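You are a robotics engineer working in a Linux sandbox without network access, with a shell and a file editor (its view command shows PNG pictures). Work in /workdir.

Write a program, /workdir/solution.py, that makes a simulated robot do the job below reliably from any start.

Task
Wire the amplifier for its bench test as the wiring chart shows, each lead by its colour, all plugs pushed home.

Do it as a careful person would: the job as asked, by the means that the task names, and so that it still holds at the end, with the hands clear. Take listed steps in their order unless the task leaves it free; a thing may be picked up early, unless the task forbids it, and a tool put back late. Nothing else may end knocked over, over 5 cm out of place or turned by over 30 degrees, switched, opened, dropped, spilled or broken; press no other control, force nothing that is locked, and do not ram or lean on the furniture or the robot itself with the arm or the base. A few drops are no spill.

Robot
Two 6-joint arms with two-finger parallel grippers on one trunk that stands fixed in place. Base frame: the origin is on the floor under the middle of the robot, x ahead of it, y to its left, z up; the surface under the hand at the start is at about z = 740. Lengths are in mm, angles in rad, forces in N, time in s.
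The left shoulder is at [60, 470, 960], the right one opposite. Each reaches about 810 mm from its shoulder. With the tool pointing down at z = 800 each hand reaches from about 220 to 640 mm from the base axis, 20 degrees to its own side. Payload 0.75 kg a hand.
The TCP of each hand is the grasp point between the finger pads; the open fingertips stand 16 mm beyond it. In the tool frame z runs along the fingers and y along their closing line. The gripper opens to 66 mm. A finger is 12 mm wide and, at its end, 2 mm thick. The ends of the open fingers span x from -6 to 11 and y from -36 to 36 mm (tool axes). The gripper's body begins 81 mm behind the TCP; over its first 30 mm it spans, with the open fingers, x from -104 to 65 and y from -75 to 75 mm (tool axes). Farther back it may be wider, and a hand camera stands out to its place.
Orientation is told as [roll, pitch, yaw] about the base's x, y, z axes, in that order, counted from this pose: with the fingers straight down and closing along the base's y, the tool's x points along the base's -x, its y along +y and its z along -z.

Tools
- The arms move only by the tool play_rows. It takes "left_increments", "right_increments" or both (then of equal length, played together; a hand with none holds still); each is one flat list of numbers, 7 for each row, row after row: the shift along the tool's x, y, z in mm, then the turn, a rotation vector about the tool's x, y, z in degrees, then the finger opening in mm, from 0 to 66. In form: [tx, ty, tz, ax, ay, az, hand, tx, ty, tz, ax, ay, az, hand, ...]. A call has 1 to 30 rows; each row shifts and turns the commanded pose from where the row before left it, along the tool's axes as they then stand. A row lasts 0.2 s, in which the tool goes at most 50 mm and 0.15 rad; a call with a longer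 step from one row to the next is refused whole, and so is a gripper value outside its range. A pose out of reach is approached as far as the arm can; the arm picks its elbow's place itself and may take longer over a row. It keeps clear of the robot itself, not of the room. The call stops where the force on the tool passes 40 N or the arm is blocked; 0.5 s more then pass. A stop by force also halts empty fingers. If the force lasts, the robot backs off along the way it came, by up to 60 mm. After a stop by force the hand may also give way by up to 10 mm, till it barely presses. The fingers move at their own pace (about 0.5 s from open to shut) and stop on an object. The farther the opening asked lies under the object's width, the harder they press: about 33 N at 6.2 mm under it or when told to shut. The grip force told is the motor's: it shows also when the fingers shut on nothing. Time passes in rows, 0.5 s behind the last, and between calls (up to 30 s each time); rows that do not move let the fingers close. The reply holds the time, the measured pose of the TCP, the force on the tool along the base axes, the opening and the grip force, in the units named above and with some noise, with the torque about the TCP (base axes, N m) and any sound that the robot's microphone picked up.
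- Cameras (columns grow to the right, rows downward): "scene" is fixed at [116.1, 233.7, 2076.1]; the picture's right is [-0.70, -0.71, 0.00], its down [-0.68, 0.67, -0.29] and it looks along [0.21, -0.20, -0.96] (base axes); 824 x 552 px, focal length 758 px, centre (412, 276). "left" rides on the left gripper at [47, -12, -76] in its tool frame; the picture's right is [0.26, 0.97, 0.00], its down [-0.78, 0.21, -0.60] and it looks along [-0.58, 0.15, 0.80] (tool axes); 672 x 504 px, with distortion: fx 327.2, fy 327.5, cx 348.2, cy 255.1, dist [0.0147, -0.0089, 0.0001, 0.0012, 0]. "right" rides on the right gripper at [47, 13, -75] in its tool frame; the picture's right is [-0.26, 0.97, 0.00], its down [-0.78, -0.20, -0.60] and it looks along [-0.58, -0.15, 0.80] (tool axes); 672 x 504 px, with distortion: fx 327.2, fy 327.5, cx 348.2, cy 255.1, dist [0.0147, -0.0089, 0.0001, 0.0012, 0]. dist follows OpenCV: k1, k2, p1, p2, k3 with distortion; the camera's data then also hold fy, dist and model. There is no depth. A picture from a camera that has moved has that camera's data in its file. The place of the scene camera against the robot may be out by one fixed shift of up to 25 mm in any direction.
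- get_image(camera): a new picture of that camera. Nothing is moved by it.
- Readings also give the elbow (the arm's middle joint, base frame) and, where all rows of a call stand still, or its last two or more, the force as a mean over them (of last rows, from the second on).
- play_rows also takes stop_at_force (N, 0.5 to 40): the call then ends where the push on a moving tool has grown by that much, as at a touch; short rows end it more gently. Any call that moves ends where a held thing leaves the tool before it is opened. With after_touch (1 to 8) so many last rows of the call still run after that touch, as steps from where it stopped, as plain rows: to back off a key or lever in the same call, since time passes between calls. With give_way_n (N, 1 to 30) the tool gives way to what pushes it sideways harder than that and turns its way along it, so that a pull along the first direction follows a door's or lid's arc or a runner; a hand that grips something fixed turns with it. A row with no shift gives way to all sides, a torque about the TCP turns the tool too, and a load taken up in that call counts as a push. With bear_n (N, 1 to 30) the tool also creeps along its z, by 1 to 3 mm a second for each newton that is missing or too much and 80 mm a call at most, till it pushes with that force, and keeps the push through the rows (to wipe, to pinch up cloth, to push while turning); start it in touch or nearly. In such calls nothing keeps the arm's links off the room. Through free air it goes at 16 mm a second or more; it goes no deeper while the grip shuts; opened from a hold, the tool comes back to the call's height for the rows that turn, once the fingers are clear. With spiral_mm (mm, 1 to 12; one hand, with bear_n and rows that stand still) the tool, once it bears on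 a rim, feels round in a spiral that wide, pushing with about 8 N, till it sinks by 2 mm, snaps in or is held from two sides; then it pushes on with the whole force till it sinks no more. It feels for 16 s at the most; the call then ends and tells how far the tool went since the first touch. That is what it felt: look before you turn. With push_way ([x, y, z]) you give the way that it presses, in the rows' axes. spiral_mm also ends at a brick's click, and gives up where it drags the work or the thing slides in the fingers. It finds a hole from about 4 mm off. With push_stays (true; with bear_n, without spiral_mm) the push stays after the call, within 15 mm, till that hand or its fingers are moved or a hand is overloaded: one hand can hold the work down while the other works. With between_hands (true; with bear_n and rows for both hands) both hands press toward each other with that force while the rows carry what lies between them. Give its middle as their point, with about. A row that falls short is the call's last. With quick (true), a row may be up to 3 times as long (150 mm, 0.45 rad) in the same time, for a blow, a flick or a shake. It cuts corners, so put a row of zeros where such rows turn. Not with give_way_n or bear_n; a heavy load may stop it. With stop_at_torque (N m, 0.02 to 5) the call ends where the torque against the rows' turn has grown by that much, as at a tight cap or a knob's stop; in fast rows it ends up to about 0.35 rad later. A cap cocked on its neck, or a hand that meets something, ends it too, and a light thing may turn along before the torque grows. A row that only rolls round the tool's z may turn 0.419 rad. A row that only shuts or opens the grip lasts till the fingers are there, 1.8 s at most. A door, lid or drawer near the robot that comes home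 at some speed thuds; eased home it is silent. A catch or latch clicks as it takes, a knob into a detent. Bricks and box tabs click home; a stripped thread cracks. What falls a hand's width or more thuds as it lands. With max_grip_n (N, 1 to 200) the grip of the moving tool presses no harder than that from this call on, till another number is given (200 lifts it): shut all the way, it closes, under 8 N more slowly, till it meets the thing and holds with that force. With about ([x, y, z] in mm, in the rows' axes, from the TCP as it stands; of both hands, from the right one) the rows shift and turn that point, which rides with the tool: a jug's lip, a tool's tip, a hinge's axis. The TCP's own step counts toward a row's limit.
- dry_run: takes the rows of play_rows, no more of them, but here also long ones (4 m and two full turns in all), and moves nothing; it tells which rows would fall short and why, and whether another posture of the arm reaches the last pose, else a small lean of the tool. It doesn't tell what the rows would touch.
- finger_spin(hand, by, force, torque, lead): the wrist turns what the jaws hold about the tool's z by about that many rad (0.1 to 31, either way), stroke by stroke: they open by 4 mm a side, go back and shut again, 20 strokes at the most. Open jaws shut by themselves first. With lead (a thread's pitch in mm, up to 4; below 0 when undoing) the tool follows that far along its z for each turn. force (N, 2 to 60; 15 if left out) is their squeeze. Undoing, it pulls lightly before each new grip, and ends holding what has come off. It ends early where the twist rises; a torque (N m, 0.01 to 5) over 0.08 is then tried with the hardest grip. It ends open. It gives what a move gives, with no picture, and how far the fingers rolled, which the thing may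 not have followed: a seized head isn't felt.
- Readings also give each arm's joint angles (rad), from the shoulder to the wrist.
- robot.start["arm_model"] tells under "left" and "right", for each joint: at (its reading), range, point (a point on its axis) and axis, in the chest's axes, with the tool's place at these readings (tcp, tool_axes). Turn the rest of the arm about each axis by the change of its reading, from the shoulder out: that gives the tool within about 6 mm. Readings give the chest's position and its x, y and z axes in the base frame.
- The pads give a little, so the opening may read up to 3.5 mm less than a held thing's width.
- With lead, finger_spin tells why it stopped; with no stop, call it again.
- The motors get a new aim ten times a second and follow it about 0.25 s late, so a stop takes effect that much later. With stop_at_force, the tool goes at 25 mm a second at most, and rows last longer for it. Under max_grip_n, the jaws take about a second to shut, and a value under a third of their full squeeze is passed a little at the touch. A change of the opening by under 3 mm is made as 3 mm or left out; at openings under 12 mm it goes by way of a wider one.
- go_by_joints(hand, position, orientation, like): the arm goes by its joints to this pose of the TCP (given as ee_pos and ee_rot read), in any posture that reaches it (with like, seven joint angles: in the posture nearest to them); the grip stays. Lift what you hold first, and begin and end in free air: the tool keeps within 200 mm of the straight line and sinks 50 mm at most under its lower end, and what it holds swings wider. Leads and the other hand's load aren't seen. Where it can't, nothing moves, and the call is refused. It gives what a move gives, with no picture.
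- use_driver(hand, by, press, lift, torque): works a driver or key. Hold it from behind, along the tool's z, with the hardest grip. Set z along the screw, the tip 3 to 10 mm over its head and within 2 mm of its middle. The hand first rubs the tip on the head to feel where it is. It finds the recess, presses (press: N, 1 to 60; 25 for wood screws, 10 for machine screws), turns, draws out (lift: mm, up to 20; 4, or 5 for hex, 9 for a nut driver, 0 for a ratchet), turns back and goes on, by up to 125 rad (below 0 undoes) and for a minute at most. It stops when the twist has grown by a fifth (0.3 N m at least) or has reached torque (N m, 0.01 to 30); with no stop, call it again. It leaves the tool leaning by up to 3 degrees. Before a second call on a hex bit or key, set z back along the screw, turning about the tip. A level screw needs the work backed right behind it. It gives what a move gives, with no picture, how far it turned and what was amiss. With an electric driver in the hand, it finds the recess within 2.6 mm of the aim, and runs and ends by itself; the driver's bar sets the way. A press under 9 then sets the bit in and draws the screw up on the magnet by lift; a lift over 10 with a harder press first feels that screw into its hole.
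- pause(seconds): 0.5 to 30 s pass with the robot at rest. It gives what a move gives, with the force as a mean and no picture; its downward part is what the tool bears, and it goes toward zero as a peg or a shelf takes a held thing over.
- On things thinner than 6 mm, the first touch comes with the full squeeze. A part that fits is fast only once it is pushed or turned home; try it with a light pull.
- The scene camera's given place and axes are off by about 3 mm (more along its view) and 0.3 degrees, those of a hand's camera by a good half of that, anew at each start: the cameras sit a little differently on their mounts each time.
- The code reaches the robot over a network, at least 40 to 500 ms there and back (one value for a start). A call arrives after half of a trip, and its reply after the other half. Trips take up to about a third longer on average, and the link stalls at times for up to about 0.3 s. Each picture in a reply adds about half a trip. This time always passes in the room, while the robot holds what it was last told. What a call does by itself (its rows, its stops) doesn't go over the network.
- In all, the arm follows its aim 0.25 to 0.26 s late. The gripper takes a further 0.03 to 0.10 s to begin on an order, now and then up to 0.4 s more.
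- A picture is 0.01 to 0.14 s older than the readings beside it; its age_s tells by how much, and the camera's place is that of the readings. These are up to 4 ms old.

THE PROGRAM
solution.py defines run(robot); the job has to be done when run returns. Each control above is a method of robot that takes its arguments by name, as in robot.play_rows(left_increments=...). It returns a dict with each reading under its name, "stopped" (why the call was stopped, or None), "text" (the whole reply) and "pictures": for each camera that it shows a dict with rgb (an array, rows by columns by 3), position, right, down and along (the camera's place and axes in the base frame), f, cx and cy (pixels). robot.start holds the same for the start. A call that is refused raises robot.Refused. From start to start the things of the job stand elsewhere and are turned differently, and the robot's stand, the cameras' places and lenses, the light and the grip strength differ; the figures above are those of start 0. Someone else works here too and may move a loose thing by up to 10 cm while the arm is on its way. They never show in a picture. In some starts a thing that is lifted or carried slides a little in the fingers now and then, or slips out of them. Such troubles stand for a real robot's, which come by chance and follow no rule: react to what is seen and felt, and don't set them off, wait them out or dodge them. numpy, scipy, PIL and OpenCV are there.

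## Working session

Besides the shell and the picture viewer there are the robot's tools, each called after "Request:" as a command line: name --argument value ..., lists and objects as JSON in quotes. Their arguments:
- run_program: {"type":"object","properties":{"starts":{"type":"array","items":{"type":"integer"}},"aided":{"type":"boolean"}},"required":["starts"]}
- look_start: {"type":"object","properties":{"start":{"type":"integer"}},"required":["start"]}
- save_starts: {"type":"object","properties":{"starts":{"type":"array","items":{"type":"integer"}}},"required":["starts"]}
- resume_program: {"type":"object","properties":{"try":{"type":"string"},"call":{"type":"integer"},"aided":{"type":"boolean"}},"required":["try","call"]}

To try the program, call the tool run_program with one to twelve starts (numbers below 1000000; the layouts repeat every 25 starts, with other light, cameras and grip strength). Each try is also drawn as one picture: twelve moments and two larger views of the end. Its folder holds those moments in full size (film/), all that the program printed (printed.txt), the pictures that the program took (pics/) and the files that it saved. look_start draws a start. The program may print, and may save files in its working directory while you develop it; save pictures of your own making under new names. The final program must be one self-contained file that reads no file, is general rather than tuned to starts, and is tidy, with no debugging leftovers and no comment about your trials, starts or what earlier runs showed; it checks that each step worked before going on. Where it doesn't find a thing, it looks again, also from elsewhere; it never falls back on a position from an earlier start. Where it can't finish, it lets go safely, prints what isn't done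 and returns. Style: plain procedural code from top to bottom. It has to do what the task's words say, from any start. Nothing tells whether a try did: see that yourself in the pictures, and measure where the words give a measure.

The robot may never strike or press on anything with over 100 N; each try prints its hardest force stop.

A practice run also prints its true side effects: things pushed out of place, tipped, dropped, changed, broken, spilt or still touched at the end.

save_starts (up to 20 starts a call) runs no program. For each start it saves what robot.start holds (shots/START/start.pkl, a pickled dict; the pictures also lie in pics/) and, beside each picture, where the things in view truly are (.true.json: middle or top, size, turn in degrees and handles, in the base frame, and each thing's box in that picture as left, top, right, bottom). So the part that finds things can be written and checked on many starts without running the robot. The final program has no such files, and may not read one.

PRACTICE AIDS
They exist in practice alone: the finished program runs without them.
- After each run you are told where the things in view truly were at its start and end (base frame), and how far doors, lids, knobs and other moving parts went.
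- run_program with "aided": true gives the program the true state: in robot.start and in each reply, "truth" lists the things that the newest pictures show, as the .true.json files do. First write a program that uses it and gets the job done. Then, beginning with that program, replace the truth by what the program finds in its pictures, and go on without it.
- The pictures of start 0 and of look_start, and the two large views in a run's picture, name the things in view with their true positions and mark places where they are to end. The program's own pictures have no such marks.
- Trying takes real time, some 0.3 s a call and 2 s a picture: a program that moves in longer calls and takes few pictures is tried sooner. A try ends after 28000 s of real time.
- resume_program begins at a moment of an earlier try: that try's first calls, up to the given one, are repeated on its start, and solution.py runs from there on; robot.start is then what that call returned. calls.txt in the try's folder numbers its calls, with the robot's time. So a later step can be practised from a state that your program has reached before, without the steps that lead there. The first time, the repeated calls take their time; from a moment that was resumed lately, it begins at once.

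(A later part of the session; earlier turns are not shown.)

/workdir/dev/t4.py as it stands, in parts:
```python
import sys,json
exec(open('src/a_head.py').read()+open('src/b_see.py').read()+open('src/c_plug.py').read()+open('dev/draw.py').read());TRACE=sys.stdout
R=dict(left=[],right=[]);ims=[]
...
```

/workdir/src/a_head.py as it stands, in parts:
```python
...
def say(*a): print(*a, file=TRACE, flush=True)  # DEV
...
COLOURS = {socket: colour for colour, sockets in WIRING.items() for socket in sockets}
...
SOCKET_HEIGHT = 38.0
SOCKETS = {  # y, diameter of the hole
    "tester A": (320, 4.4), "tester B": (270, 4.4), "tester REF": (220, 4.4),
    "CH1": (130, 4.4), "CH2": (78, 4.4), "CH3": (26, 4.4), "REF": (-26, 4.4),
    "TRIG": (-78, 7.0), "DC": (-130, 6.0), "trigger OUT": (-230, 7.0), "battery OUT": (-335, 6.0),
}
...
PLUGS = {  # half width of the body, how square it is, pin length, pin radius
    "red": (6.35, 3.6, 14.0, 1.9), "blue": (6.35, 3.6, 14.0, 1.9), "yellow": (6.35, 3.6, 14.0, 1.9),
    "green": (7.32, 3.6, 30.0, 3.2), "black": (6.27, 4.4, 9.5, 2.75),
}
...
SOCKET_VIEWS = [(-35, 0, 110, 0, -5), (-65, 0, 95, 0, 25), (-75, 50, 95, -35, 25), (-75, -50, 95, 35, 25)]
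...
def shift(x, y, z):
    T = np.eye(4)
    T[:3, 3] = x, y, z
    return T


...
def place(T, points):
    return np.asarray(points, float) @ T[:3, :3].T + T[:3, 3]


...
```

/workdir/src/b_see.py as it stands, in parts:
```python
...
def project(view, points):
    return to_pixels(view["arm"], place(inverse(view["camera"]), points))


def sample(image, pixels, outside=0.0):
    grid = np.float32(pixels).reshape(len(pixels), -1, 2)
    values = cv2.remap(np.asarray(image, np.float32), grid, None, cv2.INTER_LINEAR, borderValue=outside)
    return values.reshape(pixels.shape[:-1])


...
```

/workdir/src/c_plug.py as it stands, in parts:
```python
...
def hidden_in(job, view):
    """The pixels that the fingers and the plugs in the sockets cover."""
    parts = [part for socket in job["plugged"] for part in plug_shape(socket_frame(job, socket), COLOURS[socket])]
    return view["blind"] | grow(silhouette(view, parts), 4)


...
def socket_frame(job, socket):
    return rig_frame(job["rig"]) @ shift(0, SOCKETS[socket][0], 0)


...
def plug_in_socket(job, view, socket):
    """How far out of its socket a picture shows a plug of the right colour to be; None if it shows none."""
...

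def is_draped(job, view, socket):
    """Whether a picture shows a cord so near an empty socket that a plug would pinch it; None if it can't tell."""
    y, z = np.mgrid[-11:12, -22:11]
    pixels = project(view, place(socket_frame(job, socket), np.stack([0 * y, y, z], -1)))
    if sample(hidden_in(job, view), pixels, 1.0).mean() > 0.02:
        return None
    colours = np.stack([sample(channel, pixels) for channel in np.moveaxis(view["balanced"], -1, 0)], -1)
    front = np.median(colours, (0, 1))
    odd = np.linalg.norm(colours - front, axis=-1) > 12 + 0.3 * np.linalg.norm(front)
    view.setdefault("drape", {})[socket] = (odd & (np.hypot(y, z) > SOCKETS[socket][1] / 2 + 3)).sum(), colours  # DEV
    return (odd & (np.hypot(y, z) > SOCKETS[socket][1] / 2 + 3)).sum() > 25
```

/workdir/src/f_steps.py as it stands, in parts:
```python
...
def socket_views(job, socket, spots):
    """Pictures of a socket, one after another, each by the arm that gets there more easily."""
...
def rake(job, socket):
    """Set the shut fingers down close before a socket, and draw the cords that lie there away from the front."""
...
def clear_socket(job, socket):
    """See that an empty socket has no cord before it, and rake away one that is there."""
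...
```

```bash
cd /workdir && cat src/d_move.py src/e_plan.py
```

```text
# ---------------------------------------------------------------- moving

def take_reply(job, arm, reply):
    """Note a reply's readings and sounds. A stop leaves both arms aiming at where they are."""
    listen(job, reply)
    for side, each in job["arms"].items():
        tool = read_tool(reply, side)
        each.update(q=posture(each, tool), gap=reply[side + "_finger_gap"], force=reply[side + "_contact_force"])
        if reply["stopped"]:
            each.update(aim=tool, adrift=True)
    job["calls"] = job.get("calls", 0) + 1; job["reply"] = reply  # DEV
    say(f"     c{job['calls']} {arm['side'][0]} t={reply['clock']:.0f}", true_tool(arm)[:3, 3], "q", np.round(arm["q"] * 100).astype(int), "lag", np.round((posture(arm, arm["aim"]) - arm["q"]) * 1e3).astype(int), "F", reply[arm["side"] + "_contact_force"], "gap", arm["gap"], reply.get("heard") or "", reply["stopped"] or "")  # DEV
    if reply["stopped"]:
        arm["caught"] = True
        raise Setback(reply["stopped"])


def play(job, arm, aims):
    """Lead the commanded pose through these poses."""
    rows = []
    for aim in aims:
        start, move = arm["aim"], untwist(inverse(arm["aim"]) @ aim)
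        count = int(max(np.linalg.norm(move[:3]) / 48, np.linalg.norm(move[3:]) / 0.145)) + 1
        for k in range(1, count + 1):
            step = untwist(inverse(arm["aim"]) @ start @ twist(move * k / count))
            rows.append([*step[:3], *np.degrees(step[3:]), arm["opening"]])
            arm["aim"] = arm["aim"] @ twist(step)
    for first in range(0, len(rows), 30):
        increments = {arm["side"] + "_increments": np.ravel(rows[first:first + 30]).tolist()}
        take_reply(job, arm, job["robot"].play_rows(**increments))


def drive(job, arm, postures, push=None):
    """Take the arm through these readings, and push with a force if one is given.

    Each joint's aim leads by what friction and weight hold it back, which is learnt on the way.
    """
    load = 0 if push is None else levers(arm, arm["q"]) @ push / STIFFNESS
    start, last, aims = true_tool(arm), arm["q"], []
    for q in postures:
        ahead = (q - last) * arm["way"]
        arm["way"] = np.where(ahead < -DEAD_BAND, -arm["way"], arm["way"])
        moving = (ahead > 0) | (ahead < -DEAD_BAND)
        last = np.where(moving, q, last)
        aims.append(forward(arm, q + arm["sag"] + arm["way"] * arm["friction"] + load))
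    arm["parked"] = False
    play(job, arm, aims + aims[-1:])
    if push is None:
        arm["adrift"] |= abs(postures[-1] - arm["q"]).max() > 0.04
        arm["lag doubt"] += np.linalg.norm(true_tool(arm)[:3, 3] - start[:3, 3]) / 40
        arm["lag doubt"] = max(arm["lag doubt"] / (1 + arm["lag doubt"]), 0.3)
        miss = np.clip(postures[-1] - arm["q"], -0.012, 0.012) * moving * LAG_GAINS * arm["lag doubt"]
        arm["sag"] = arm["sag"] + miss * SAG_SHARE
        arm["friction"] = np.maximum(arm["friction"] + miss * (1 - SAG_SHARE) * arm["way"], 0)
    say("        miss", np.round((postures[-1] - arm["q"]) * 1e3, 1), (arm["way"] * (1 + moving)).astype(int), "sag", arm["sag"] * 1e3, "fr", arm["friction"] * 1e3)  # DEV


def set_fingers(job, arm, opening):
    arm["opening"] = float(opening)
    play(job, arm, [arm["aim"]] * 3)


def pin_down_aim(job, arm):
    """Command the present pose outright, so that the commanded pose is known again."""
    if arm["adrift"]:
        arm["aim"] = forward(arm, arm["q"] + arm["sag"])
        angles = Rotation.from_matrix((arm["aim"] @ lean(0))[:3, :3]).as_euler("xyz")
        take_reply(job, arm, job["robot"].go_by_joints(
            hand=arm["side"], position=arm["aim"][:3, 3].tolist(), orientation=angles.tolist()))
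        arm["adrift"] = False


def straight(arm, start, goal, step):
    """The readings along the straight way between two tool poses."""
    move = untwist(inverse(start) @ goal)
    count = int(max(np.linalg.norm(move[:3]), 300 * np.linalg.norm(move[3:])) / step) + 1
    return np.array([readings_for(arm, start @ twist(move * k / count)) for k in range(1, count + 1)])


def swing(arm, start, goal, step):
    """The readings between two tool poses as all joints turn evenly."""
    ends = readings_for(arm, start), readings_for(arm, goal)
    count = int((abs(ends[1] - ends[0]) * [650, 650, 450, 300, 300, 300]).max() / step) + 1
    return np.linspace(*ends, count + 1)[1:]


def glide(job, arm, *goals, step=19.0):
    stations = [true_tool(arm), *goals]
    drive(job, arm, np.vstack([straight(arm, *leg, step) for leg in zip(stations, stations[1:])]))


def hand_points(opening):
    """Points along the edges of the hand's parts, in the tool's frame."""
    blocks = [np.array(list(itertools.product(*zip(*block)))) for block in HAND_BLOCKS]
    parts = np.array(finger_parts(opening) + blocks)
    ends = np.array([(a, a | bit) for a in range(8) for bit in (1, 2, 4) if not a & bit])
    return np.linspace(parts[:, ends[:, 0]], parts[:, ends[:, 1]], 7).reshape(-1, 3)


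def clearance(job, points):
    """How far the nearest of these points is from the boxes, the chart and the plugs in the sockets."""
    blocks = [((0, y - half, -60), (200, y + half, top)) for y, half, top, _ in BOXES]
    blocks += [((-11, -400, -60), (200, 380, 8 - SOCKET_HEIGHT)), ((120, -400, -60), (300, 380, 280))]
    blocks += [((-50, SOCKETS[name][0] - 8, -8), (0, SOCKETS[name][0] + 8, 8)) for name in job["plugged"]]
    local = place(inverse(rig_frame(job["rig"])), points)
    return min(np.maximum(np.subtract(low, local), local - high).max(1).min() for low, high in blocks)


def is_free(job, arm, path):
    """Whether the hand and its load stay well clear along a path, the more so away from its ends."""
    if (path < JOINT_LOW - 0.1).any() or (path > JOINT_HIGH + 0.1).any():
        return False
    if abs(np.diff(path, axis=0, prepend=[arm["q"]])).max() > 0.3:
        return False
    points = hand_points(max(arm["gap"], arm["opening"]))
    if arm["held"]:
        points = np.vstack([points, *plug_shape(arm["held"]["pose"], arm["held"]["colour"])])
    tools = true_tool(arm, np.vstack([arm["q"], path]))
    room = np.array([min(clearance(job, p), p[:, 2].min() - table_level(job) - 15)
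                     for p in (place(T, points) for T in tools)])
    wanted = [room[end] - 2 + 0.15 * np.linalg.norm(tools[:, :3, 3] - tools[end, :3, 3], axis=1) for end in (0, -1)]
    return (room > np.minimum(np.minimum(*wanted), 25)).all()


def travel(job, arm, goal):
    """Bring the tool to a pose through free air, with the other arm out of the way."""
    for other in job["arms"].values():
        if other is not arm:
            park(job, other)
    go_to(job, arm, goal)


def go_to(job, arm, goal):
    pin_down_aim(job, arm)
    drive(job, arm, free_way(job, arm, goal))
    if np.linalg.norm(arm["force"]) > TUG:
        arm["caught"] = True
        raise Setback("a cord holds the hand back")


def free_way(job, arm, goal):
    start = true_tool(arm)
    rise = [shift(-25, 0, np.clip(TABLE + 130 - T[2, 3], 0, 60)) @ T for T in (start, goal)]
    between = (start[1, 3] + goal[1, 3]) / 2
    hub = shift(330, between, TABLE + 170) @ turn(2, -0.7 * arm["outward"]) @ lean(20)
    for vias in ([], rise[1:], rise[:1], rise, [hub], [rise[0], hub, rise[1]]):
        stations = [start, *vias, goal]
        for way in (straight, swing):
            path = np.vstack([way(arm, *leg, 28 if arm["held"] else 38) for leg in zip(stations, stations[1:])])
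            if is_free(job, arm, path):
                say("   way", len(vias), way.__name__, len(path))  # DEV
                return path
    raise Setback("there is no free way")


def park(job, arm):
    if not arm["parked"]:
        x, y, z = PARKED
        go_to(job, arm, viewpoint(x, y * arm["outward"], z, -20 * arm["outward"], 10))
        arm["parked"] = True


def viewpoint(x, y, z, yaw, tilt):
    return shift(x, y, z) @ turn(2, np.radians(yaw)) @ lean(tilt)
# ---------------------------------------------------------------- choosing grips

def new_grip(colour, tilt, along, roll=0, flip=0, height=1.0):
    """A grip: degrees of tilt and roll against the plug, mm behind its front, mm of air under the fingers."""
    opening = 2 * PLUGS[colour][0] + (11 if roll == 0 else 8)
    return {"tilt": tilt, "along": along, "roll": roll, "flip": flip, "height": height, "opening": opening}


def grip_pose(T, colour, grip):
    """The tool's pose for a grip on a lying plug."""
    spot = place(T, [-grip["along"], 0, 0])
    pitch = np.degrees(np.arcsin(T[2, 0])) * (-1) ** grip["flip"]
    tool = shift(*spot) @ turn(2, heading(T) + grip["flip"] * np.pi) @ lean(grip["tilt"] + pitch, grip["roll"])
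    tool = tool @ shift(-(FINGER[0][1] + FINGER[0][2]) / 2, 0, -FINGER[0][0])
    tips = [(x, y, FINGER[0][0]) for x in FINGER[0][1:3] for y in np.array([-1, 1]) * (grip["opening"] / 2 + 2)]
    floor = spot[2] - PLUGS[colour][0] + grip["height"]
    return tool @ shift(0, 0, (floor - place(tool, tips)[:, 2].min()) / tool[2, 2])


def strain(job, arm, T, opening):
    """How awkward it is to come to a tool pose along the fingers; endless where that can't be done."""
    q = np.array([readings_for(arm, T), readings_for(arm, T @ shift(0, 0, -HOVER))])
    margins = np.minimum(q - JOINT_LOW, JOINT_HIGH - q).min(0)
    if margins.min() < 0:
        return np.inf
    nearest = min(place(tool, HAND_EXTREMES)[:, 0].min() for tool in forward(arm, q))
    swept = np.vstack(hand_points(opening) - np.linspace([[0, 0, 0]], [[0, 0, HOVER]], 3))
    room = min(clearance(job, place(T, swept)), nearest - TRUNK_LIMIT)
    return np.inf if room < 2 else np.exp(-margins / 0.2).sum() + 3 * np.exp(-room / 4)


def crowding(job, plug, colour, grip):
    """How much lies where the fingers come down and close, going by all sightings of the plug."""
    sides = np.linspace(PLUGS[colour][0] + 1.5, grip["opening"] / 2 + 3, 4)
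    room = list(itertools.product(np.linspace(-2, 9, 4), np.r_[sides, -sides], (15, 11, 7, 3)))
    hits = []
    for seen in plug:
        points, eye = place(grip_pose(seen["pose"], colour, grip), room), seen["view"]["camera"][:3, 3]
        behind = eye + (points - eye) * (table_level(job) - eye[2]) / (points[:, 2:] - eye[2])
        on_table = place(inverse(rig_frame(job["rig"])), behind)[:, 0] < -3
        hits.append(np.where(on_table, sample(seen["around"], project(seen["view"], points), np.nan), np.nan))
    share = np.mean((np.nansum(hits, 0) / np.maximum(np.isfinite(hits).sum(0), 1)) ** 2)
    return 6 * (1 - np.exp(-share / 0.15))


def seam_between(job, plugs, colour):
    """The pose midway between two plugs that lie too close side by side for a finger, if there are such."""
    for T, other in itertools.combinations([plug[-1]["pose"] for plug in plugs], 2):
        level = turn(2, heading(T))
        along, aside, _ = place(inverse(level), middle(other) - middle(T))
        if abs(along) < 18 and 11 < abs(aside) < 2 * PLUGS[colour][0] + 8 and abs(T[:3, 0] @ other[:3, 0]) > 0.93:
            x, y, _ = (middle(T) + middle(other)) / 2
            return shift(x, y, table_level(job) + PLUGS[colour][0]) @ level @ shift(BODY / 2, 0, 0)
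    return None


def mistrust(job, T, grip):
    """The cost of trying again where grips have failed, the more so with a grip like theirs."""
    cost, scales = 0, {"tilt": 25, "along": 6, "roll": 15, "flip": 1, "height": 3}
    for spot, failed in job["failed grips"]:
        if np.linalg.norm(middle(T) - spot) < 20:
            cost += 1 + 2.5 * np.exp(-sum(((grip[key] - failed[key]) / size) ** 2 for key, size in scales.items()))
    return cost


def best_roll(job, arm, held, socket):
    """The strain of putting a held plug into a socket, and the roll about the pin at which it is least."""
    home = socket_frame(job, socket)
    return min((strain(job, arm, home @ turn(0, roll) @ inverse(held), 24) + 1.3 * roll ** 2, roll)
               for roll in np.radians(np.arange(-40, 41, 10)))


def push_costs(job, socket, alongs):
    """The arms, tilts and places along the plug with which a socket can be plugged, the easiest first."""
    colour, pushes = COLOURS[socket], []
    for arm, tilt, along in itertools.product(job["arms"].values(), (15, 20, 25, 30, 35), alongs):
        held = inverse(grip_pose(np.eye(4), colour, new_grip(colour, tilt, along)))
        cost = best_roll(job, arm, held, socket)[0] + ((tilt - 22) / 30) ** 2 + ((along - 16.5) / 8) ** 2
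        if cost < np.inf:
            pushes.append((cost, arm, tilt, along))
    return sorted(pushes, key=lambda push: push[0])


def plan_direct(job, plug, colour, pushes):
    """The best grip that takes a plug from where it lies into its socket."""
    T, best = plug[-1]["pose"], {"cost": np.inf}
    for (cost, arm, tilt, along), roll in itertools.product(pushes, (0, -10, 10)):
        grip = new_grip(colour, tilt, along, roll)
        cost += (roll / 12) ** 2 + mistrust(job, T, grip)
        if cost < best["cost"]:
            cost += strain(job, arm, grip_pose(T, colour, grip), grip["opening"])
        if cost < best["cost"]:
            cost += crowding(job, plug, colour, grip)
        if cost < best["cost"]:
            best = {"cost": cost, "arm": arm, "plug": plug, "grip": grip, "spot": None}
    return best


def relay_picks(job, plug, colour):
    """The best grips that merely lift a plug."""
    T, options, picks = plug[-1]["pose"], [], []
    for tilt, along, roll, flip, height in itertools.product(
            range(-10, 41, 10), (16, 8, 25), (0, -12, 12, -20, 20, -26, 26, -32, 32), (0, 1), (1.0, 4.5)):
        grip = new_grip(colour, tilt, along, roll, flip, height)
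        cost = (tilt / 60) ** 2 + ((along - 16) / 14) ** 2 + (roll / 25) ** 2 + 0.3 * flip + (height > 1)
        options.append((cost + mistrust(job, T, grip), grip))
    for cost, grip in sorted(options, key=lambda option: option[0]):
        if len(picks) >= 10 and cost > picks[9][0]:
            break
        for arm in job["arms"].values():
            total = cost + strain(job, arm, grip_pose(T, colour, grip), grip["opening"])
            if total < np.inf:
                picks.append((total + crowding(job, plug, colour, grip), arm, grip))
        picks.sort(key=lambda pick: pick[0])
    return picks[:10]


def clutter(job, T):
    """How ill a spot on the table suits for laying down a plug."""
    room = on_map(job["room"], place(T, [(x, 0, 0) for x in range(-48, 33, 8)]))
    near_rig = np.exp(place(inverse(rig_frame(job["rig"])), middle(T))[0] / 15 + 6)
    near_snags = sum(3 * np.exp(-np.linalg.norm((middle(T) - snag)[:2]) / 80) for snag in job["snags"])
    return 3 * np.exp(-room[2:7].min() / 8) + np.exp(-room.min() / 5) + near_rig + near_snags


def relay_spots(job, T, colour):
    """Places to lay a plug down, the best first: cost, pose, and the pose if its cord turns it half back."""
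    ends = [socket_frame(job, socket)[:3, 3] for socket in WIRING[colour] if socket in job["plugged"]]
    centred, spots = shift(*-middle(T)[:2], 0) @ T, []
    for x, y, angle in itertools.product(range(270, 451, 30), range(-390, 241, 30), range(-120, 121, 30)):
        laid, sprung = (shift(x, y, 0) @ turn(2, np.radians(part)) @ centred for part in (angle, angle / 2))
        distance = np.linalg.norm(middle(laid) - middle(T))
        if 25 < distance < 300 and all(np.linalg.norm(middle(laid) - end) < CORD_REACH for end in ends):
            spots.append((distance / 200 + (angle / 70) ** 2 + clutter(job, laid), laid, sprung))
    return sorted(spots, key=lambda spot: spot[0])


def plan_relay(job, plug, colour, pushes):
    """The best way to lay a plug down elsewhere, so that it can be gripped for its socket."""
    def regrip_cost(T):
        grips = [(cost, arm, new_grip(colour, tilt, along)) for cost, arm, tilt, along in pushes if along == 16]
        return min((cost + strain(job, arm, grip_pose(T, colour, grip), grip["opening"])
                    for cost, arm, grip in grips), default=np.inf)

    picks, best = relay_picks(job, plug, colour), {"cost": np.inf}
    for cost, laid, sprung in relay_spots(job, plug[-1]["pose"], colour)[:300]:
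        if not picks or not pushes or cost + picks[0][0] + pushes[0][0] > best["cost"]:
            break
        cost += regrip_cost(laid)
        if cost + picks[0][0] < best["cost"]:
            cost += np.clip(regrip_cost(sprung) - AWKWARD + 1, 0, 1.5)
        for pick_cost, arm, grip in picks:
            if cost + pick_cost < best["cost"]:
                total = cost + pick_cost + strain(job, arm, grip_pose(laid, colour, grip), grip["opening"])
                if total < best["cost"]:
                    best = {"cost": total, "arm": arm, "plug": plug, "grip": grip, "spot": laid}
    return best


def choose_plan(job, plugs, socket, pushes):
    """Which of these plugs to take and how; with a spot, it is only to be laid down there."""
    colour = COLOURS[socket]
    plan = min((plan_direct(job, plug, colour, pushes) for plug in plugs), key=lambda plan: plan["cost"])
    say("== direct", colour, socket, "%.2f" % plan["cost"], "arm" in plan and (plan["arm"]["side"], plan["grip"], "crowd %.2f" % crowding(job, plan["plug"], colour, plan["grip"])))  # DEV
    if plan["cost"] > AWKWARD + job["relays"].count(socket):
        relay = min((plan_relay(job, plug, colour, pushes) for plug in plugs), key=lambda plan: plan["cost"])
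        say("== relay %.2f" % relay["cost"], "arm" in relay and (relay["arm"]["side"], relay["grip"], np.r_[middle(relay["spot"]), np.degrees(heading(relay["spot"]))], "crowd %.2f" % crowding(job, relay["plug"], colour, relay["grip"])))  # DEV
        plan = relay if relay["cost"] < plan["cost"] + AWKWARD else plan
    if plan["cost"] == np.inf:
        raise Setback(f"the {colour} plug can't be reached")
    return plan


def socket_order(job):
    """The sockets, lead by lead, in an order in which plugs and cords hang over the fewest loose plugs."""
    def hidden(sockets, colour, reach):
        sides = [SOCKETS[socket][0] for socket in sockets]
        x, y, _ = place(inverse(rig_frame(job["rig"])), np.reshape(job["last seen"][colour], (-1, 3))).T
        aside = np.maximum(min(sides) - y, y - max(sides)).clip(0)
        return np.sum(np.exp(-(aside / 55) ** 2) / (1 + np.exp(-6 * (x / reach + 1))))

    def hindrance(first, later):
        return hidden(WIRING[first], later, 200) + 8 * sum(hidden([socket], later, 65) for socket in WIRING[first])

    costs = {pair: hindrance(*pair) for pair in itertools.permutations(WIRING, 2)}
    colours = min(itertools.permutations(WIRING),
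                  key=lambda order: sum(map(costs.get, itertools.combinations(order, 2))))
    return [socket for colour in colours
            for socket in sorted(WIRING[colour], key=lambda socket: round(hidden([socket], colour, 100), 1))]
```

```bash
cd /workdir && head -c 29000 src/f_steps.py
```

```text
# ---------------------------------------------------------------- looking round

def survey(job):
    """Find the rig, and calibrate both arms on its lettering."""
    for side, spots in PANEL_VIEWS.items():
        arm = job["arms"][side]
        arm["opening"] = OPEN
        for spot in spots:
            job["tag"] = "survey"  # DEV
            travel(job, arm, viewpoint(*spot))
            view, count = look(job, arm), len(job["sightings"][side])
            note_fingertips(view)
            if not (count and register(job, view, (12, 8, 4) if count < 3 else (6, 4))):
                register(job, view, (12, 8, 4), from_title=True)
    if min(len(seen) for seen in job["sightings"].values()) < 3:
        raise Setback("the boxes weren't found")


def look_from(job, arm, pose):
    """A picture from a pose of the open hand, placed by the landmarks that it shows."""
    arm["opening"] = OPEN
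    travel(job, arm, pose)
    view = look(job, arm)
    note_fingertips(view)
    register(job, view, (4,))
    return view


def socket_views(job, socket, spots):
    """Pictures of a socket, one after another, each by the arm that gets there more easily."""
    for pose in [socket_frame(job, socket) @ viewpoint(*spot) for spot in spots]:
        arm = min(job["arms"].values(), key=lambda each: strain(job, each, pose, OPEN) + each["parked"] / 2)
        if strain(job, arm, pose, OPEN) <= 2:
            job["tag"] = "inspect " + socket  # DEV
            yield look_from(job, arm, pose)


def forget(job, colour, T):
    job["last seen"][colour] = [spot for spot in job["last seen"][colour] if np.linalg.norm(spot - middle(T)) > 12]


def scan(job, side, spot, colours):
    """Look at a part of the table: note what is clear, and give sightings of the loose plugs of these colours."""
    job["tag"] = "scan"  # DEV
    view = look_from(job, job["arms"][side], viewpoint(*spot))
    pixels, seen = top_view(job, view, table_level(job) + 3)
    job["clear"][seen] = sample(things_in(view, WIRING), pixels)[seen] < 0.5
    job["room"], job["scopes"][side, spot] = depth_within(job["clear"]), depth_within(seen)
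    sightings = []
    for colour in colours:
        poses = find_plugs(job, view, colour)
        sightings += [sighting(view, T, colour) for T in poses]
        for T in poses[::-1]:
            forget(job, colour, T)
            job["last seen"][colour] = [middle(T)] + job["last seen"][colour][:1]
        say("   found", colour, [np.r_[middle(T), np.degrees(heading(T))] for T in poses]); LOG[-1].setdefault("fits", []).extend((colour, T) for T in poses)  # DEV
    return sightings


def locate(job, colour):
    """The loose plugs of a colour, each a list of sightings.

    They are sought first where they were last seen, and from one more place after each setback.
    """
    def promise(view):
        scope = job["scopes"].get(view, np.full(MAP_SIZE, 20))
        return on_map(scope, job["last seen"][colour]).clip(0, 70).sum()

    plugs, loose = [], len(set(WIRING[colour]) - job["plugged"])
    for count, view in enumerate(sorted(TABLE_VIEWS + SIDE_VIEWS, key=promise, reverse=True)):
        for seen in scan(job, *view, [colour]):
            known = [plug for plug in plugs if apart(plug[-1]["pose"], seen["pose"]) < 11]
            if known:
                known[0].append(seen)
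            else:
                plugs.append([seen])
        if count >= job["setbacks"] and len(plugs) >= (loose if count < 2 else 1):
            break
    if not plugs:
        raise Setback(f"no loose {colour} plug is in sight")
    job["last seen"][colour] = [middle(plug[-1]["pose"]) for plug in plugs]
    return plugs


# ---------------------------------------------------------------- taking and laying down

def unrolled(held):
    """A plug's pose in the tool's frame, turned about its pin to stand square with the pads."""
    return held @ turn(0, np.arctan2(held[1, 2], held[1, 1]))


def seat(held):
    """A plug's pose in the tool's frame once the pads have centred and straightened it."""
    x, _, z = middle(held)
    square = shift(x, 0, z) @ turn(1, np.arctan2(-held[2, 0], held[0, 0])) @ shift(BODY / 2, 0, 0)
    return square @ inverse(unrolled(held)) @ held


def come_down(job, arm, goal, distances):
    """Near a pose along the fingers in steps; gives how far the tool ends from the last step's place."""
    for distance in distances:
        glide(job, arm, goal @ shift(0, 0, -distance))
    say("   off", place(inverse(goal @ shift(0, 0, -distance)), true_tool(arm)[:3, 3]))  # DEV
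    return place(inverse(goal @ shift(0, 0, -distance)), true_tool(arm)[:3, 3])


def take_hold(job, arm, T, colour, goal, grip):
    """Come down the last stretch on a plug and grip it."""
    for distances in ((10, 4, 0), (0,), (0,)):
        x, y, z = come_down(job, arm, goal, distances)
        if z < -4.5 or (z > -2 and abs(y) < 3 and abs(x) < 3):
            break
    if z < -3:
        raise Setback(f"something is in the fingers' way at the {colour} plug")
    if abs(grip["roll"]) > 15:  # narrowed fingers go deeper before the lower one meets the table
        snug = dict(grip, opening=2 * PLUGS[colour][0] + 3, height=grip["height"] - 2.5)
        set_fingers(job, arm, snug["opening"])
        come_down(job, arm, grip_pose(T, colour, snug), (0,))
    set_fingers(job, arm, 0)
    if not 0.8 < arm["gap"] / (2 * PLUGS[colour][0]) < 1.16:
        raise Setback(f"the fingers didn't close on the {colour} plug alone")
    pose = seat(inverse(true_tool(arm)) @ T)
    arm["held"] = {"colour": colour, "pose": pose, "blind": True, "socket": None}


def hover(job, plan, colour):
    """Look at a plug from over its grip; gives its sightings with the new one."""
    arm, expected = plan["arm"], plan["plug"][-1]["pose"]
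    job["tag"] = "hover " + colour  # DEV
    arm["opening"] = plan["grip"]["opening"]
    travel(job, arm, grip_pose(expected, colour, plan["grip"]) @ shift(0, 0, -HOVER))
    view = look(job, arm)
    T = min(find_plugs(job, view, colour), key=lambda T: apart(T, expected), default=None)
    if T is None or apart(T, expected) > 18:
        raise Setback(f"the {colour} plug isn't where it was")
    LOG[-1]["fit"] = (colour, T); say("   hover", untwist(inverse(expected) @ T) * [1, 1, 1, 57, 57, 57])  # DEV
    return plan["plug"] + [sighting(view, T, colour)]


def pick(job, plan, colour):
    """Come down on a plug, looking once more on the way, grip it and lift it from under other cords."""
    arm, grip, seen = plan["arm"], plan["grip"], plan["plug"][-1]
    come_down(job, arm, grip_pose(seen["pose"], colour, grip), (33, 18))
    job["tag"] = "near " + colour  # DEV
    T, agreement = fit_plug(look(job, arm), colour, seen["pose"], (3, 3, 1.5, 6, 2, 5), 3.0)
    LOG[-1]["fit"] = (colour, T); say("   near", untwist(inverse(seen["pose"]) @ T) * [1, 1, 1, 57, 57, 57], "agree %.2f" % agreement, middle(T), np.degrees(T[2, :2]))  # DEV
    if agreement < 0.45:
        raise Setback(f"the {colour} plug isn't where it was")
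    goal = grip_pose(T, colour, grip)
    take_hold(job, arm, T, colour, goal, grip)
    arm["taken at"] = true_tool(arm)
    back = shift(*-40 * T[:2, 0], 5) @ goal
    if is_crossed(seen, colour, grip["along"]) and strain(job, arm, back, 14) < AWKWARD:
        say("   crossed")  # DEV
        glide(job, arm, back, back @ shift(0, 0, -HOVER), step=12)
    else:
        glide(job, arm, goal @ shift(0, 0, -HOVER))


def let_go(job, arm):
    """Open the fingers a little and draw them back."""
    arm["held"] = None
    set_fingers(job, arm, min(max(arm["gap"] + 10, 22), OPEN))
    glide(job, arm, true_tool(arm) @ shift(0, 0, -HOVER))


def lay_down(job, arm, goal):
    travel(job, arm, goal @ shift(0, 0, -HOVER))
    come_down(job, arm, goal, (22, 8, 1.5))
    let_go(job, arm)


def wedge_apart(job, colour, seam):
    """Set the shut fingers between two plugs, and push one aside: toward the boxes, where cords go slack."""
    grips = [dict(new_grip(colour, tilt, BODY / 2, 0, flip, 3.0), opening=0) for tilt in (10, 25) for flip in (0, 1)]
    ways = itertools.product(job["arms"].values(), [grip_pose(seam, colour, grip) for grip in grips])
    arm, goal = min(ways, key=lambda way: strain(job, *way, PARTING))
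    if strain(job, arm, goal, PARTING) == np.inf:
        raise Setback(f"the {colour} plugs can't be parted")
    arm["opening"], pushed = 0.0, goal @ shift(0, np.copysign(PARTING, goal[0, 1]), 0)
    travel(job, arm, goal @ shift(0, 0, -HOVER))
    for aside in (0, 3, -3):
        if come_down(job, arm, goal @ shift(0, aside, 0), (30, 16, 8, 2))[2] > -3:
            return glide(job, arm, pushed, pushed @ shift(0, 0, -HOVER), step=8)
    raise Setback(f"the fingers don't get between the {colour} plugs")


def rake(job, socket):
    """Set the shut fingers down close before a socket, and draw the cords that lie there away from the front."""
    colour = COLOURS[socket]
    lying = socket_frame(job, socket) @ shift(0, 0, PLUGS[colour][0] - SOCKET_HEIGHT)
    strokes = [[grip_pose(lying, colour, dict(new_grip(colour, tilt, along), opening=0)) for along in RAKE]
               for tilt in (22, 30)]
    cost, arm, (near, far) = min(((sum(strain(job, arm, T, 0) for T in stroke), arm, stroke)
                                  for arm in job["arms"].values() for stroke in strokes), key=lambda way: way[0])
    say("== rake", socket, arm["side"], cost)  # DEV
    if cost == np.inf:
        raise Setback(f"the cord at {socket} can't be reached")
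    arm["opening"] = 0.0
    travel(job, arm, near @ shift(0, 0, -HOVER))
    if come_down(job, arm, near, (30, 16, 8, 2, 0))[2] < -8:
        raise Setback(f"something is in the fingers' way at {socket}")
    glide(job, arm, far, far @ shift(0, 0, -HOVER), step=10)


# ---------------------------------------------------------------- plugging in

def measure_held(job, arm, doubt, margin):
    """Measure the plug in the fingers, keeping its last pose unless another fits better by the margin.

    Gives the picture, with that plug masked out, and how well the plug's outline agrees.
    """
    held, view = arm["held"], look(job, arm)
    view["blind"] = held["blind"] = view["blind"] & held["blind"]
    colour, expected = held["colour"], true_tool(arm) @ held["pose"]
    T, agreement = fit_plug(view, colour, expected, doubt, 3.0)
    first, bar = agreement, agreement + margin  # DEV
    bar = agreement + margin
    for slide, pitch in itertools.product((0, -5, 5), np.radians([0, -9, 9, -18, 18])):
        if max(agreement, bar) > 0.95:
            break
        start = expected @ shift(slide - BODY / 2, 0, 0) @ turn(1, pitch) @ shift(BODY / 2, 0, 0)
        other, likeness = fit_plug(view, colour, start, HELD_DOUBT, 3.0)
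        if likeness > bar:
            T, agreement, bar = other, likeness, likeness + 0.03
    LOG[-1]["fit"] = (colour, T); say("   held", untwist(inverse(expected) @ T) * [1, 1, 1, 57, 57, 57], "agree %.2f first %.2f" % (agreement, first))  # DEV
    held["pose"] = inverse(true_tool(arm)) @ T
    view["blind"] = view["blind"] | grow(silhouette(view, plug_shape(T, colour)), 2)
    return view, agreement


def pin_tip(arm):
    """The frame of the held pin's tip, in the tool's frame."""
    return unrolled(arm["held"]["pose"]) @ shift(PLUGS[arm["held"]["colour"]][2], 0, 0)


def pin_depth(arm, target):
    return (inverse(target) @ true_tool(arm) @ pin_tip(arm))[0, 3]


def pin_at(arm, target, depth):
    """The tool's pose with the pin's tip at that depth in the socket."""
    return target @ shift(depth, 0, 0) @ inverse(pin_tip(arm))


def step_in(job, arm, target, depth, force=None):
    """One small step along the socket's axis; errors of direction are taken out by halves."""
    askew = untwist(inverse(target) @ true_tool(arm) @ pin_tip(arm))[3:]
    q = readings_for(arm, target @ twist([depth, 0, 0, *askew / 2]) @ inverse(pin_tip(arm)))
    drive(job, arm, [q], None if force is None else force * target[:3, 0])
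    say("        pin", (inverse(target) @ true_tool(arm) @ pin_tip(arm))[:3, 3], np.degrees(askew), force)  # DEV
    if arm["gap"] < 9:
        raise Setback("the plug has slipped")


def aim_at_socket(job, arm, socket):
    """Bring the pin before its socket from above the other cords; gives the socket as this hand sees it."""
    cost, roll = best_roll(job, arm, unrolled(arm["held"]["pose"]), socket)
    say("   roll", np.degrees(roll), cost)  # DEV
    if cost == np.inf:
        raise Setback("the plug lies badly in the fingers")
    target = socket_frame(job, socket) @ turn(0, roll)
    travel(job, arm, shift(0, 0, 35) @ pin_at(arm, target, -42))
    glide(job, arm, shift(0, 0, 3) @ pin_at(arm, target, -31))
    for depth in (-22, -15):
        step_in(job, arm, target, depth)
    job["tag"] = "close " + socket  # DEV
    view, _ = measure_held(job, arm, np.full(6, 0.15), 0.15)
    y = SOCKETS[socket][0]
    likeness, found = match_patch(job, view, rig_frame(job["rig"]), (y, 0, 6, 6), 4, share=0.6)
    say("   socket", likeness, found if found is None else found - [0, y, 0]); LOG[-1]["socket"] = socket, found  # DEV
    return rig_frame(job["rig"]) @ shift(*found) @ turn(0, roll) if likeness > 0.65 else target


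def has_snapped(job, arm):
    return job["sounds"][arm["held"]["heard"]:][-1:] == ["snap"]


def press_on(job, arm, target):
    """Press a plug that has snapped till it sinks no more, as it may snap short of its seat."""
    for _ in range(3):
        depth = pin_depth(arm, target)
        if np.linalg.norm(arm["force"]) < 29:
            step_in(job, arm, target, depth + 1.5, 12.5)
        if pin_depth(arm, target) < depth + 0.5:
            break


def push_home(job, arm, socket, target, hardest=29):
    """Push ever harder, rocking a plug that sticks, and let go once it snaps; gives whether it did."""
    arm["held"].update(socket=socket, target=target, heard=len(job["sounds"]))
    force, lead, rocking = 2.5, 2, itertools.cycle(np.radians([2.5, -2.5, 5, -5]))
    for _ in range(30):
        depth, felt = pin_depth(arm, target), np.linalg.norm(arm["force"])
        if force > (13 if depth < 2.5 else hardest) or (felt > 37.5 and lead == 0):
            break
        if felt > 31:  # a stretched arm is stiff along itself, so that its lead loads the pin sideways
            lead = max(lead - 1, 0)
        sticks = force > 15 and depth < PLUGS[COLOURS[socket]][2] - 7
        step_in(job, arm, target @ turn(1, next(rocking) if sticks else 0.0), depth + lead, force)
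        if has_snapped(job, arm):
            press_on(job, arm, target)
            break
        if pin_depth(arm, target) < depth + 1.2:
            force += 3.3 if force < 17 else 1.5 if sticks else 2.5
    step_in(job, arm, target, pin_depth(arm, target) + 0.3, 2.0)
    if not has_snapped(job, arm):
        return False
    job["plugged"].add(socket)
    job["tag"] = "home " + socket; say("   HOME", socket)  # DEV
    let_go(job, arm)
    return True


def draw_back(job, arm, depth):
    """Take the pin straight out of its socket, pulling ever harder while it sticks."""
    target, force = arm["held"]["target"], 6.0
    while pin_depth(arm, target) > 3:
        if force > 32:
            raise Setback("the plug is stuck")
        before = pin_depth(arm, target)
        step_in(job, arm, target, before - 2, -force)
        force += 2.5 if pin_depth(arm, target) > before - 1.2 else 0
    glide(job, arm, pin_at(arm, target, min(depth, pin_depth(arm, target))), step=5)
    arm["held"]["socket"] = None


def plug_in(job, arm, socket):
    """Put the held plug into the socket, feeling round for the hole if the pin meets the rim."""
    for _ in range(2):
        job["tag"] = "held " + socket  # DEV
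        if measure_held(job, arm, HELD_DOUBT, 0.08)[1] < 0.4:
            raise Setback(f"the {COLOURS[socket]} plug isn't seen in the fingers")
        hole = aim_at_socket(job, arm, socket)
        for y, z in PROBES:
            target = hole @ shift(0, y, z)
            for depth in (-10.5, -7, -4, -1.5):
                if depth > pin_depth(arm, target) + 1:
                    step_in(job, arm, target, depth)
            if push_home(job, arm, socket, target):
                return
            say("   FAILED", socket)  # DEV
            entered = pin_depth(arm, target) > 4
            draw_back(job, arm, -9)
            if entered:
                break
        glide(job, arm, pin_at(arm, hole, -30), shift(0, 0, 45) @ pin_at(arm, hole, -110))
    raise Setback(f"the {COLOURS[socket]} plug doesn't go into {socket}")


def grip_in_socket(job, socket, out):
    """Grip a plug that stands out of its socket by so much; gives the arm, the grip and the socket as it sees it."""
    colour, pushes = COLOURS[socket], push_costs(job, socket, (16,))
    if not pushes:
        raise Setback(f"{socket} can't be reached")
    _, arm, tilt, along = pushes[0]
    grip = new_grip(colour, tilt, along)
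    held = inverse(grip_pose(np.eye(4), colour, grip))
    target = socket_frame(job, socket) @ turn(0, best_roll(job, arm, held, socket)[1])
    goal = target @ shift(-out, 0, 0) @ inverse(held)
    arm["opening"] = grip["opening"]
    travel(job, arm, goal @ shift(0, 0, -HOVER))
    come_down(job, arm, goal, (33, 18))
    take_hold(job, arm, goal @ held, colour, goal, grip)
    arm["held"].update(socket=socket, target=target, heard=len(job["sounds"]))
    arm["taken at"] = None
    return arm, grip, target


def push_again(job, socket, out):
    """Push in a plug that stands out of its socket; the next look tells if it is home."""
    job["pushed again"].append(socket)
    arm, _, target = grip_in_socket(job, socket, out)
    if not push_home(job, arm, socket, target, hardest=29 if out > SEATED else 22):
        let_go(job, arm)


def unplug(job, socket, out):
    """Pull out a plug that pushing doesn't seat, and lay it down, so that its socket can be cleared."""
    colour = COLOURS[socket]
    job["pushed again"] = [other for other in job["pushed again"] if other != socket]
    arm, grip, _ = grip_in_socket(job, socket, out)
    lying = socket_frame(job, socket) @ shift(-100, 0, PLUGS[colour][0] - SOCKET_HEIGHT)
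    spot = min([laid for _, laid, _ in relay_spots(job, lying, colour)[:20]] + [lying],
               key=lambda laid: max(strain(job, arm, grip_pose(laid, colour, grip), grip["opening"]), 1.5))
    arm["taken at"] = grip_pose(spot, colour, grip)
    draw_back(job, arm, -30)
    job["unsure"].remove(socket)
    job["last seen"][colour].append(middle(spot))
    lay_down(job, arm, arm["taken at"])


# ---------------------------------------------------------------- the job

def wire(job, socket):
    """Put a loose plug of the right colour into the socket, or move it so that it can be taken for that."""
    colour, pushes = COLOURS[socket], push_costs(job, socket, (16, 12, 20, 24))
    plugs = locate(job, colour)
    seam = seam_between(job, plugs, colour)
    if seam is not None and job["wedged"].count(colour) < 3:
        say("== wedge", middle(seam), np.degrees(heading(seam)))  # DEV
        job["wedged"].append(colour)
        job["handled"] += 1
        return wedge_apart(job, colour, seam)
    plan = choose_plan(job, plugs, socket, pushes)
    for last in (False, False, True):
        job["failed grips"].append((middle(plan["plug"][-1]["pose"]), plan["grip"]))
        plug = hover(job, plan, colour)
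        worse = crowding(job, plug, colour, plan["grip"]) - crowding(job, plan["plug"], colour, plan["grip"])
        say("   crowding %.2f more %.2f" % (crowding(job, plug, colour, plan["grip"]), worse))  # DEV
        plan["plug"] = plug
        if worse < 0.5 or last:
            break
        job["failed grips"].pop()
        plan = choose_plan(job, [plug], socket, pushes)
    job["handled"] += 1
    pick(job, plan, colour)
    forget(job, colour, plug[-1]["pose"])
    job["setbacks"] = 0
    if plan["spot"] is None:
        plug_in(job, plan["arm"], socket)
    else:
        lay_down(job, plan["arm"], grip_pose(plan["spot"], colour, plan["grip"]))
        job["last seen"][colour].append(middle(plan["spot"]))
        job["relays"].append(socket)
    job["failed grips"].pop()


def clear_socket(job, socket):
    """See that an empty socket has no cord before it, and rake away one that is there."""
    for _ in range(3):
        views = socket_views(job, socket, SOCKET_VIEWS[1:])
        view = next((view for view in views if is_draped(job, view, socket) is not None), None)
        say("   drape", socket, view and view["drape"][socket][0])  # DEV
        if view is None or not is_draped(job, view, socket):
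            return
        if plug_in_socket(job, view, socket) is not None:
            job["unsure"].add(socket)
            return
        job["handled"] += 1
        rake(job, socket)


def inspect(job, socket):
    """See whether a socket's plug is home, and on that occasion its neighbours'; mend one that stands out."""
    for count, view in enumerate(socket_views(job, socket, SOCKET_VIEWS)):
        near = [name for name in job["unsure"] if abs(SOCKETS[name][0] - SOCKETS[socket][0]) < 110]
        outs = {name: plug_in_socket(job, view, name) for name in near}
        for name, out in outs.items():
            if out is not None and out < (SEATED if name in job["pushed again"] else SURELY_SEATED):
                job["unsure"].remove(name)
                job["plugged"].add(name)
        if socket not in job["unsure"]:
            return
        if outs[socket] is not None and count:
            job["plugged"].discard(socket)
            job["handled"] += 1
            mend = push_again if job["pushed again"].count(socket) < 2 else unplug
            return mend(job, socket, outs[socket])
    job["plugged"].discard(socket)
    job["unsure"].remove(socket)


def recover(job, arm):
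    """After a setback: lay down a plug that isn't home, and draw back a hand that is near something.

    A hand that is caught in a cord opens where it took its last plug, as the cords are slack there.
    """
    held, caught, arm["caught"] = arm["held"], arm["caught"], False
    if held and held["socket"]:
        job["unsure"].add(held["socket"])
        if has_snapped(job, arm) or arm["taken at"] is None or arm["gap"] < 9:
            return let_go(job, arm)
        draw_back(job, arm, -30)
    elif caught:
        job["snags"].append(true_tool(arm)[:3, 3])
        job["pushed again"].clear()
    if held and arm["gap"] > 1.5:
        lay_down(job, arm, shift(0, 0, 2) @ arm["taken at"])
    elif caught and arm["taken at"] is not None:
        arm["opening"] = 24.0
        lay_down(job, arm, shift(0, 0, 25) @ arm["taken at"])
    elif held or true_tool(arm)[2, 3] < TABLE + 70:
        let_go(job, arm)


def attempt(job, step, *arguments):
    """Do a step; if it doesn't work out, say why and free the hands. Gives whether it worked."""
    try:
        step(job, *arguments)
        return True
    except (Setback, job["robot"].Refused) as setback:
        print(setback)
        say("!! setback", setback)  # DEV
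        job["setbacks"] += 1
    for arm in job["arms"].values():
        for remedy in (recover, recover, let_go):
            try:
                remedy(job, arm)
                break
            except (Setback, job["robot"].Refused) as setback:
                print(setback)
                say("!! setback in recovery", setback)  # DEV
    return False


def wire_all(job):
    """Plug all sockets, then look them over and mend what is amiss, till a round finds nothing to do."""
    for side, spot in TABLE_VIEWS:
        attempt(job, scan, side, spot, WIRING)
    sockets = socket_order(job)
    say("== order", sockets)  # DEV
    for count in range(ROUNDS):
        job["handled"], job["unsure"] = 0, set(sockets) if count else set()
        for socket in list(SOCKETS) if count else sockets:
            for _ in range(TRIES):
                if socket in job["unsure"]:
                    attempt(job, inspect, socket)
                elif socket in sockets and socket not in job["plugged"]:
                    attempt(job, clear_socket, socket)
                    if socket not in job["unsure"]:
                        attempt(job, wire, socket)
        if count and not job["handled"]:
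            break


def run(robot):
    drawing, marks = draw_panel()
    job = {"robot": robot, "arms": {side: new_arm(robot.start, side) for side in ("left", "right")},
           "rig": RIG_GUESS.copy(), "drawing": drawing, "marks": marks, "sightings": {"left": [], "right": []},
           "clear": np.zeros(MAP_SIZE, bool), "scopes": {}, "last seen": {colour: [] for colour in WIRING},
           "setbacks": 0, "failed grips": [], "relays": [], "wedged": [], "snags": [], "pushed again": [],
           "plugged": set(), "unsure": set(), "sounds": []}
    try:  # DEV
        work(job)  # DEV
    finally:  # DEV
        pickle.dump(dict(log=[dict(e, rgb=None) for e in LOG], job={k: v for k, v in job.items() if k not in ("robot", "drawing", "reply", "dbg", "scopes")}), open("log.pkl", "wb"))  # DEV
def work(job):  # DEV
    if attempt(job, survey) or attempt(job, survey):
        wire_all(job)
    for arm in job["arms"].values():
        attempt(job, park, arm)
    missing = [f"{colour} in {socket}" for socket, colour in COLOURS.items() if socket not in job["plugged"]]
    print("Not done: " + ", ".join(missing) if missing else "All ten plugs are home.")
```

```bash
cd /workdir && cp -r src bak/src_pre_aim && python3 - <<'EOF'
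import re
p='src/c_plug.py'; s=open(p).read()
i=s.index('def is_draped')
s=s[:i]+'''def cord_before(job, view, socket):
    """The y of each square mm of cord that shows so near an empty socket that a plug would pinch it.

    Gives None if the picture doesn't show all of that place.
    """
    y, z = np.mgrid[-11:12, -22:11]
    pixels = project(view, place(socket_frame(job, socket), np.stack([0 * y, y, z], -1)))
    if sample(hidden_in(job, view), pixels, 1.0).mean() > 0.02:
        return None
    colours = np.stack([sample(channel, pixels) for channel in np.moveaxis(view["balanced"], -1, 0)], -1)
    front = np.median(colours, (0, 1))
    odd = np.linalg.norm(colours - front, axis=-1) > 12 + 0.3 * np.linalg.norm(front)
    return y[odd & (np.hypot(y, z) > SOCKETS[socket][1] / 2 + 3)]


'''
open(p,'w').write(s)
p='src/f_steps.py'; s=open(p).read()
s=s.replace('''def rake(job, socket):
    """Set the shut fingers down close before a socket, and draw the cords that lie there away from the front."""
    colour = COLOURS[socket]
    lying = socket_frame(job, socket) @ shift(0, 0, PLUGS[colour][0] - SOCKET_HEIGHT)
''','''def rake(job, socket, aside):
    """Set the shut fingers down close before a socket, and draw the cords that lie there away from the front."""
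    colour = COLOURS[socket]
    lying = socket_frame(job, socket) @ shift(0, aside, PLUGS[colour][0] - SOCKET_HEIGHT)
''')
s=s.replace('''say("== rake", socket, arm["side"], cost)''','''say("== rake", socket, aside, arm["side"], cost)''')
old=s[s.index('def clear_socket'):s.index('def inspect')]
new='''def clear_socket(job, socket):
    """See that an empty socket has no cord before it, and rake away one that is there."""
    for _ in range(3):
        looks = ((view, cord_before(job, view, socket)) for view in socket_views(job, socket, SOCKET_VIEWS[1:]))
        view, cord = next(((view, cord) for view, cord in looks if cord is not None), (None, []))
        say("   drape", socket, len(cord), view is not None)  # DEV
        if len(cord) <= 25:
            return
        if plug_in_socket(job, view, socket) is not None:
            job["unsure"].add(socket)
            return
        job["handled"] += 1
        rake(job, socket, np.median(cord))


'''
s=s.replace(old,new)
open(p,'w').write(s)
EOF
tail -c 300 src/c_plug.py | cat -A | tail -5; head -3 src/d_move.py; cat build.sh; cat dev/mk_res2.py; grep -n "drape\|rake" runs/029*/trace.txt runs/030*/trace.txt runs/031*/trace.txt
```

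```text
    front = np.median(colours, (0, 1))$
    odd = np.linalg.norm(colours - front, axis=-1) > 12 + 0.3 * np.linalg.norm(front)$
    return y[odd & (np.hypot(y, z) > SOCKETS[socket][1] / 2 + 3)]$
$
$
# ---------------------------------------------------------------- moving

def take_reply(job, arm, reply):
#!/bin/bash
# ./build.sh [final]
cd /workdir
python3 - "$1" <<'PY'
import sys,glob
s='\n\n'.join(open(f).read().rstrip('\n')+'\n' for f in sorted(glob.glob('src/*.py')))
if sys.argv[1]=='final': s=''.join(l for l in s.splitlines(True) if not l.rstrip().endswith('# DEV'))
compile(s,'solution.py','exec');open('solution.py','w').write(s);print(s.count('\n'),'lines')
PY
# solution.py that goes on from moments of runs made with the final build; cases are told apart by the clock
exec(open('dev/replay.py').read());TRACE=open(os.devnull,'w')
import base64
os.system('./build.sh')
four=['tester A','tester B','CH1','CH3']
cases=[('027_start700007',700007,238,four,['tester REF','REF'],[]),('027_start700007',700007,306,four,['tester REF','REF'],[]),
       ('026_start107',107,249,four,['tester REF','REF'],[]),('027_start500005',500005,604,list(COLOURS),list(COLOURS),list(COLOURS))]
D=[]
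for run,start,call,plugged,todo,unsure in cases:
    j=replay(run,start);clock=float(open(f'runs/{run}/calls.txt').read().splitlines()[call-1].split()[1]);print(run,call,clock)
    D.append(dict(clock=clock,rig=j['rig'],sightings=j['sightings'],arms=j['arms'],plugged=set(plugged),todo=todo,unsure=set(unsure)))
s=open('/workdir/solution.py').read()
s+='''

import base64
CASES = pickle.loads(base64.b64decode(%r))
def case(start): return min(CASES, key=lambda c: abs(c["clock"] - start["clock"]))
def new_arm(start, side):
    arm = case(start)["arms"][side]
    tool = read_tool(start, side)
    arm.update(aim=tool, q=posture(arm, tool), gap=start[side + "_finger_gap"], adrift=True, caught=False, held=None, parked=False)
    return arm
def work(job):
    DATA = case(job["robot"].start)
    job.update(rig=DATA["rig"], sightings=DATA["sightings"], plugged=DATA["plugged"], handled=0, room=np.full(MAP_SIZE, 50.))
    job["last seen"]["yellow"] = [np.array([335., -93, 746]), np.array([298., -101, 746])]
    for count in range(2):
        job["unsure"] = set(DATA["todo"]) if count else DATA["unsure"]
        for socket in DATA["todo"]:
            for _ in range(TRIES):
                if socket in job["unsure"]:
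                    attempt(job, inspect, socket)
                elif socket not in job["plugged"]:
                    attempt(job, clear_socket, socket)
                    if socket not in job["unsure"]:
                        attempt(job, wire, socket)
    for arm in job["arms"].values():
        attempt(job, park, arm)
    print(job["plugged"])
''' % base64.b64encode(pickle.dumps(D,protocol=4))
open('/workdir/solution.py','w').write(s)
runs/029_start700007/trace.txt:12:   drape tester REF 80
runs/029_start700007/trace.txt:14:== rake tester REF left 1.805048245957982
runs/029_start700007/trace.txt:37:   drape tester REF 65
runs/029_start700007/trace.txt:39:== rake tester REF left 1.8044600141951048
runs/029_start700007/trace.txt:62:   drape tester REF 11
runs/029_start700007/trace.txt:175:   drape REF 0
runs/030_start700007/trace.txt:12:   drape tester REF 571
runs/030_start700007/trace.txt:210:   drape tester REF 141
runs/030_start700007/trace.txt:212:== rake tester REF left 1.8038316933720318
runs/030_start700007/trace.txt:235:   drape tester REF 0
runs/030_start700007/trace.txt:360:   drape REF 0
runs/031_start107/trace.txt:12:   drape tester REF 145
runs/031_start107/trace.txt:14:== rake tester REF left 1.8013415778236437
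runs/031_start107/trace.txt:37:   drape tester REF 0
runs/031_start107/trace.txt:156:   drape REF 0
```

```bash
cd /workdir && time python3 dev/mk_res2.py && wc -c solution.py
```

```text
1720 lines
027_start700007 238 322.6
027_start700007 306 397.5
026_start107 249 392.8
027_start500005 604 1066.4
155390 solution.py
real	0m0.626s
user	0m0.679s
sys	0m0.090s
```

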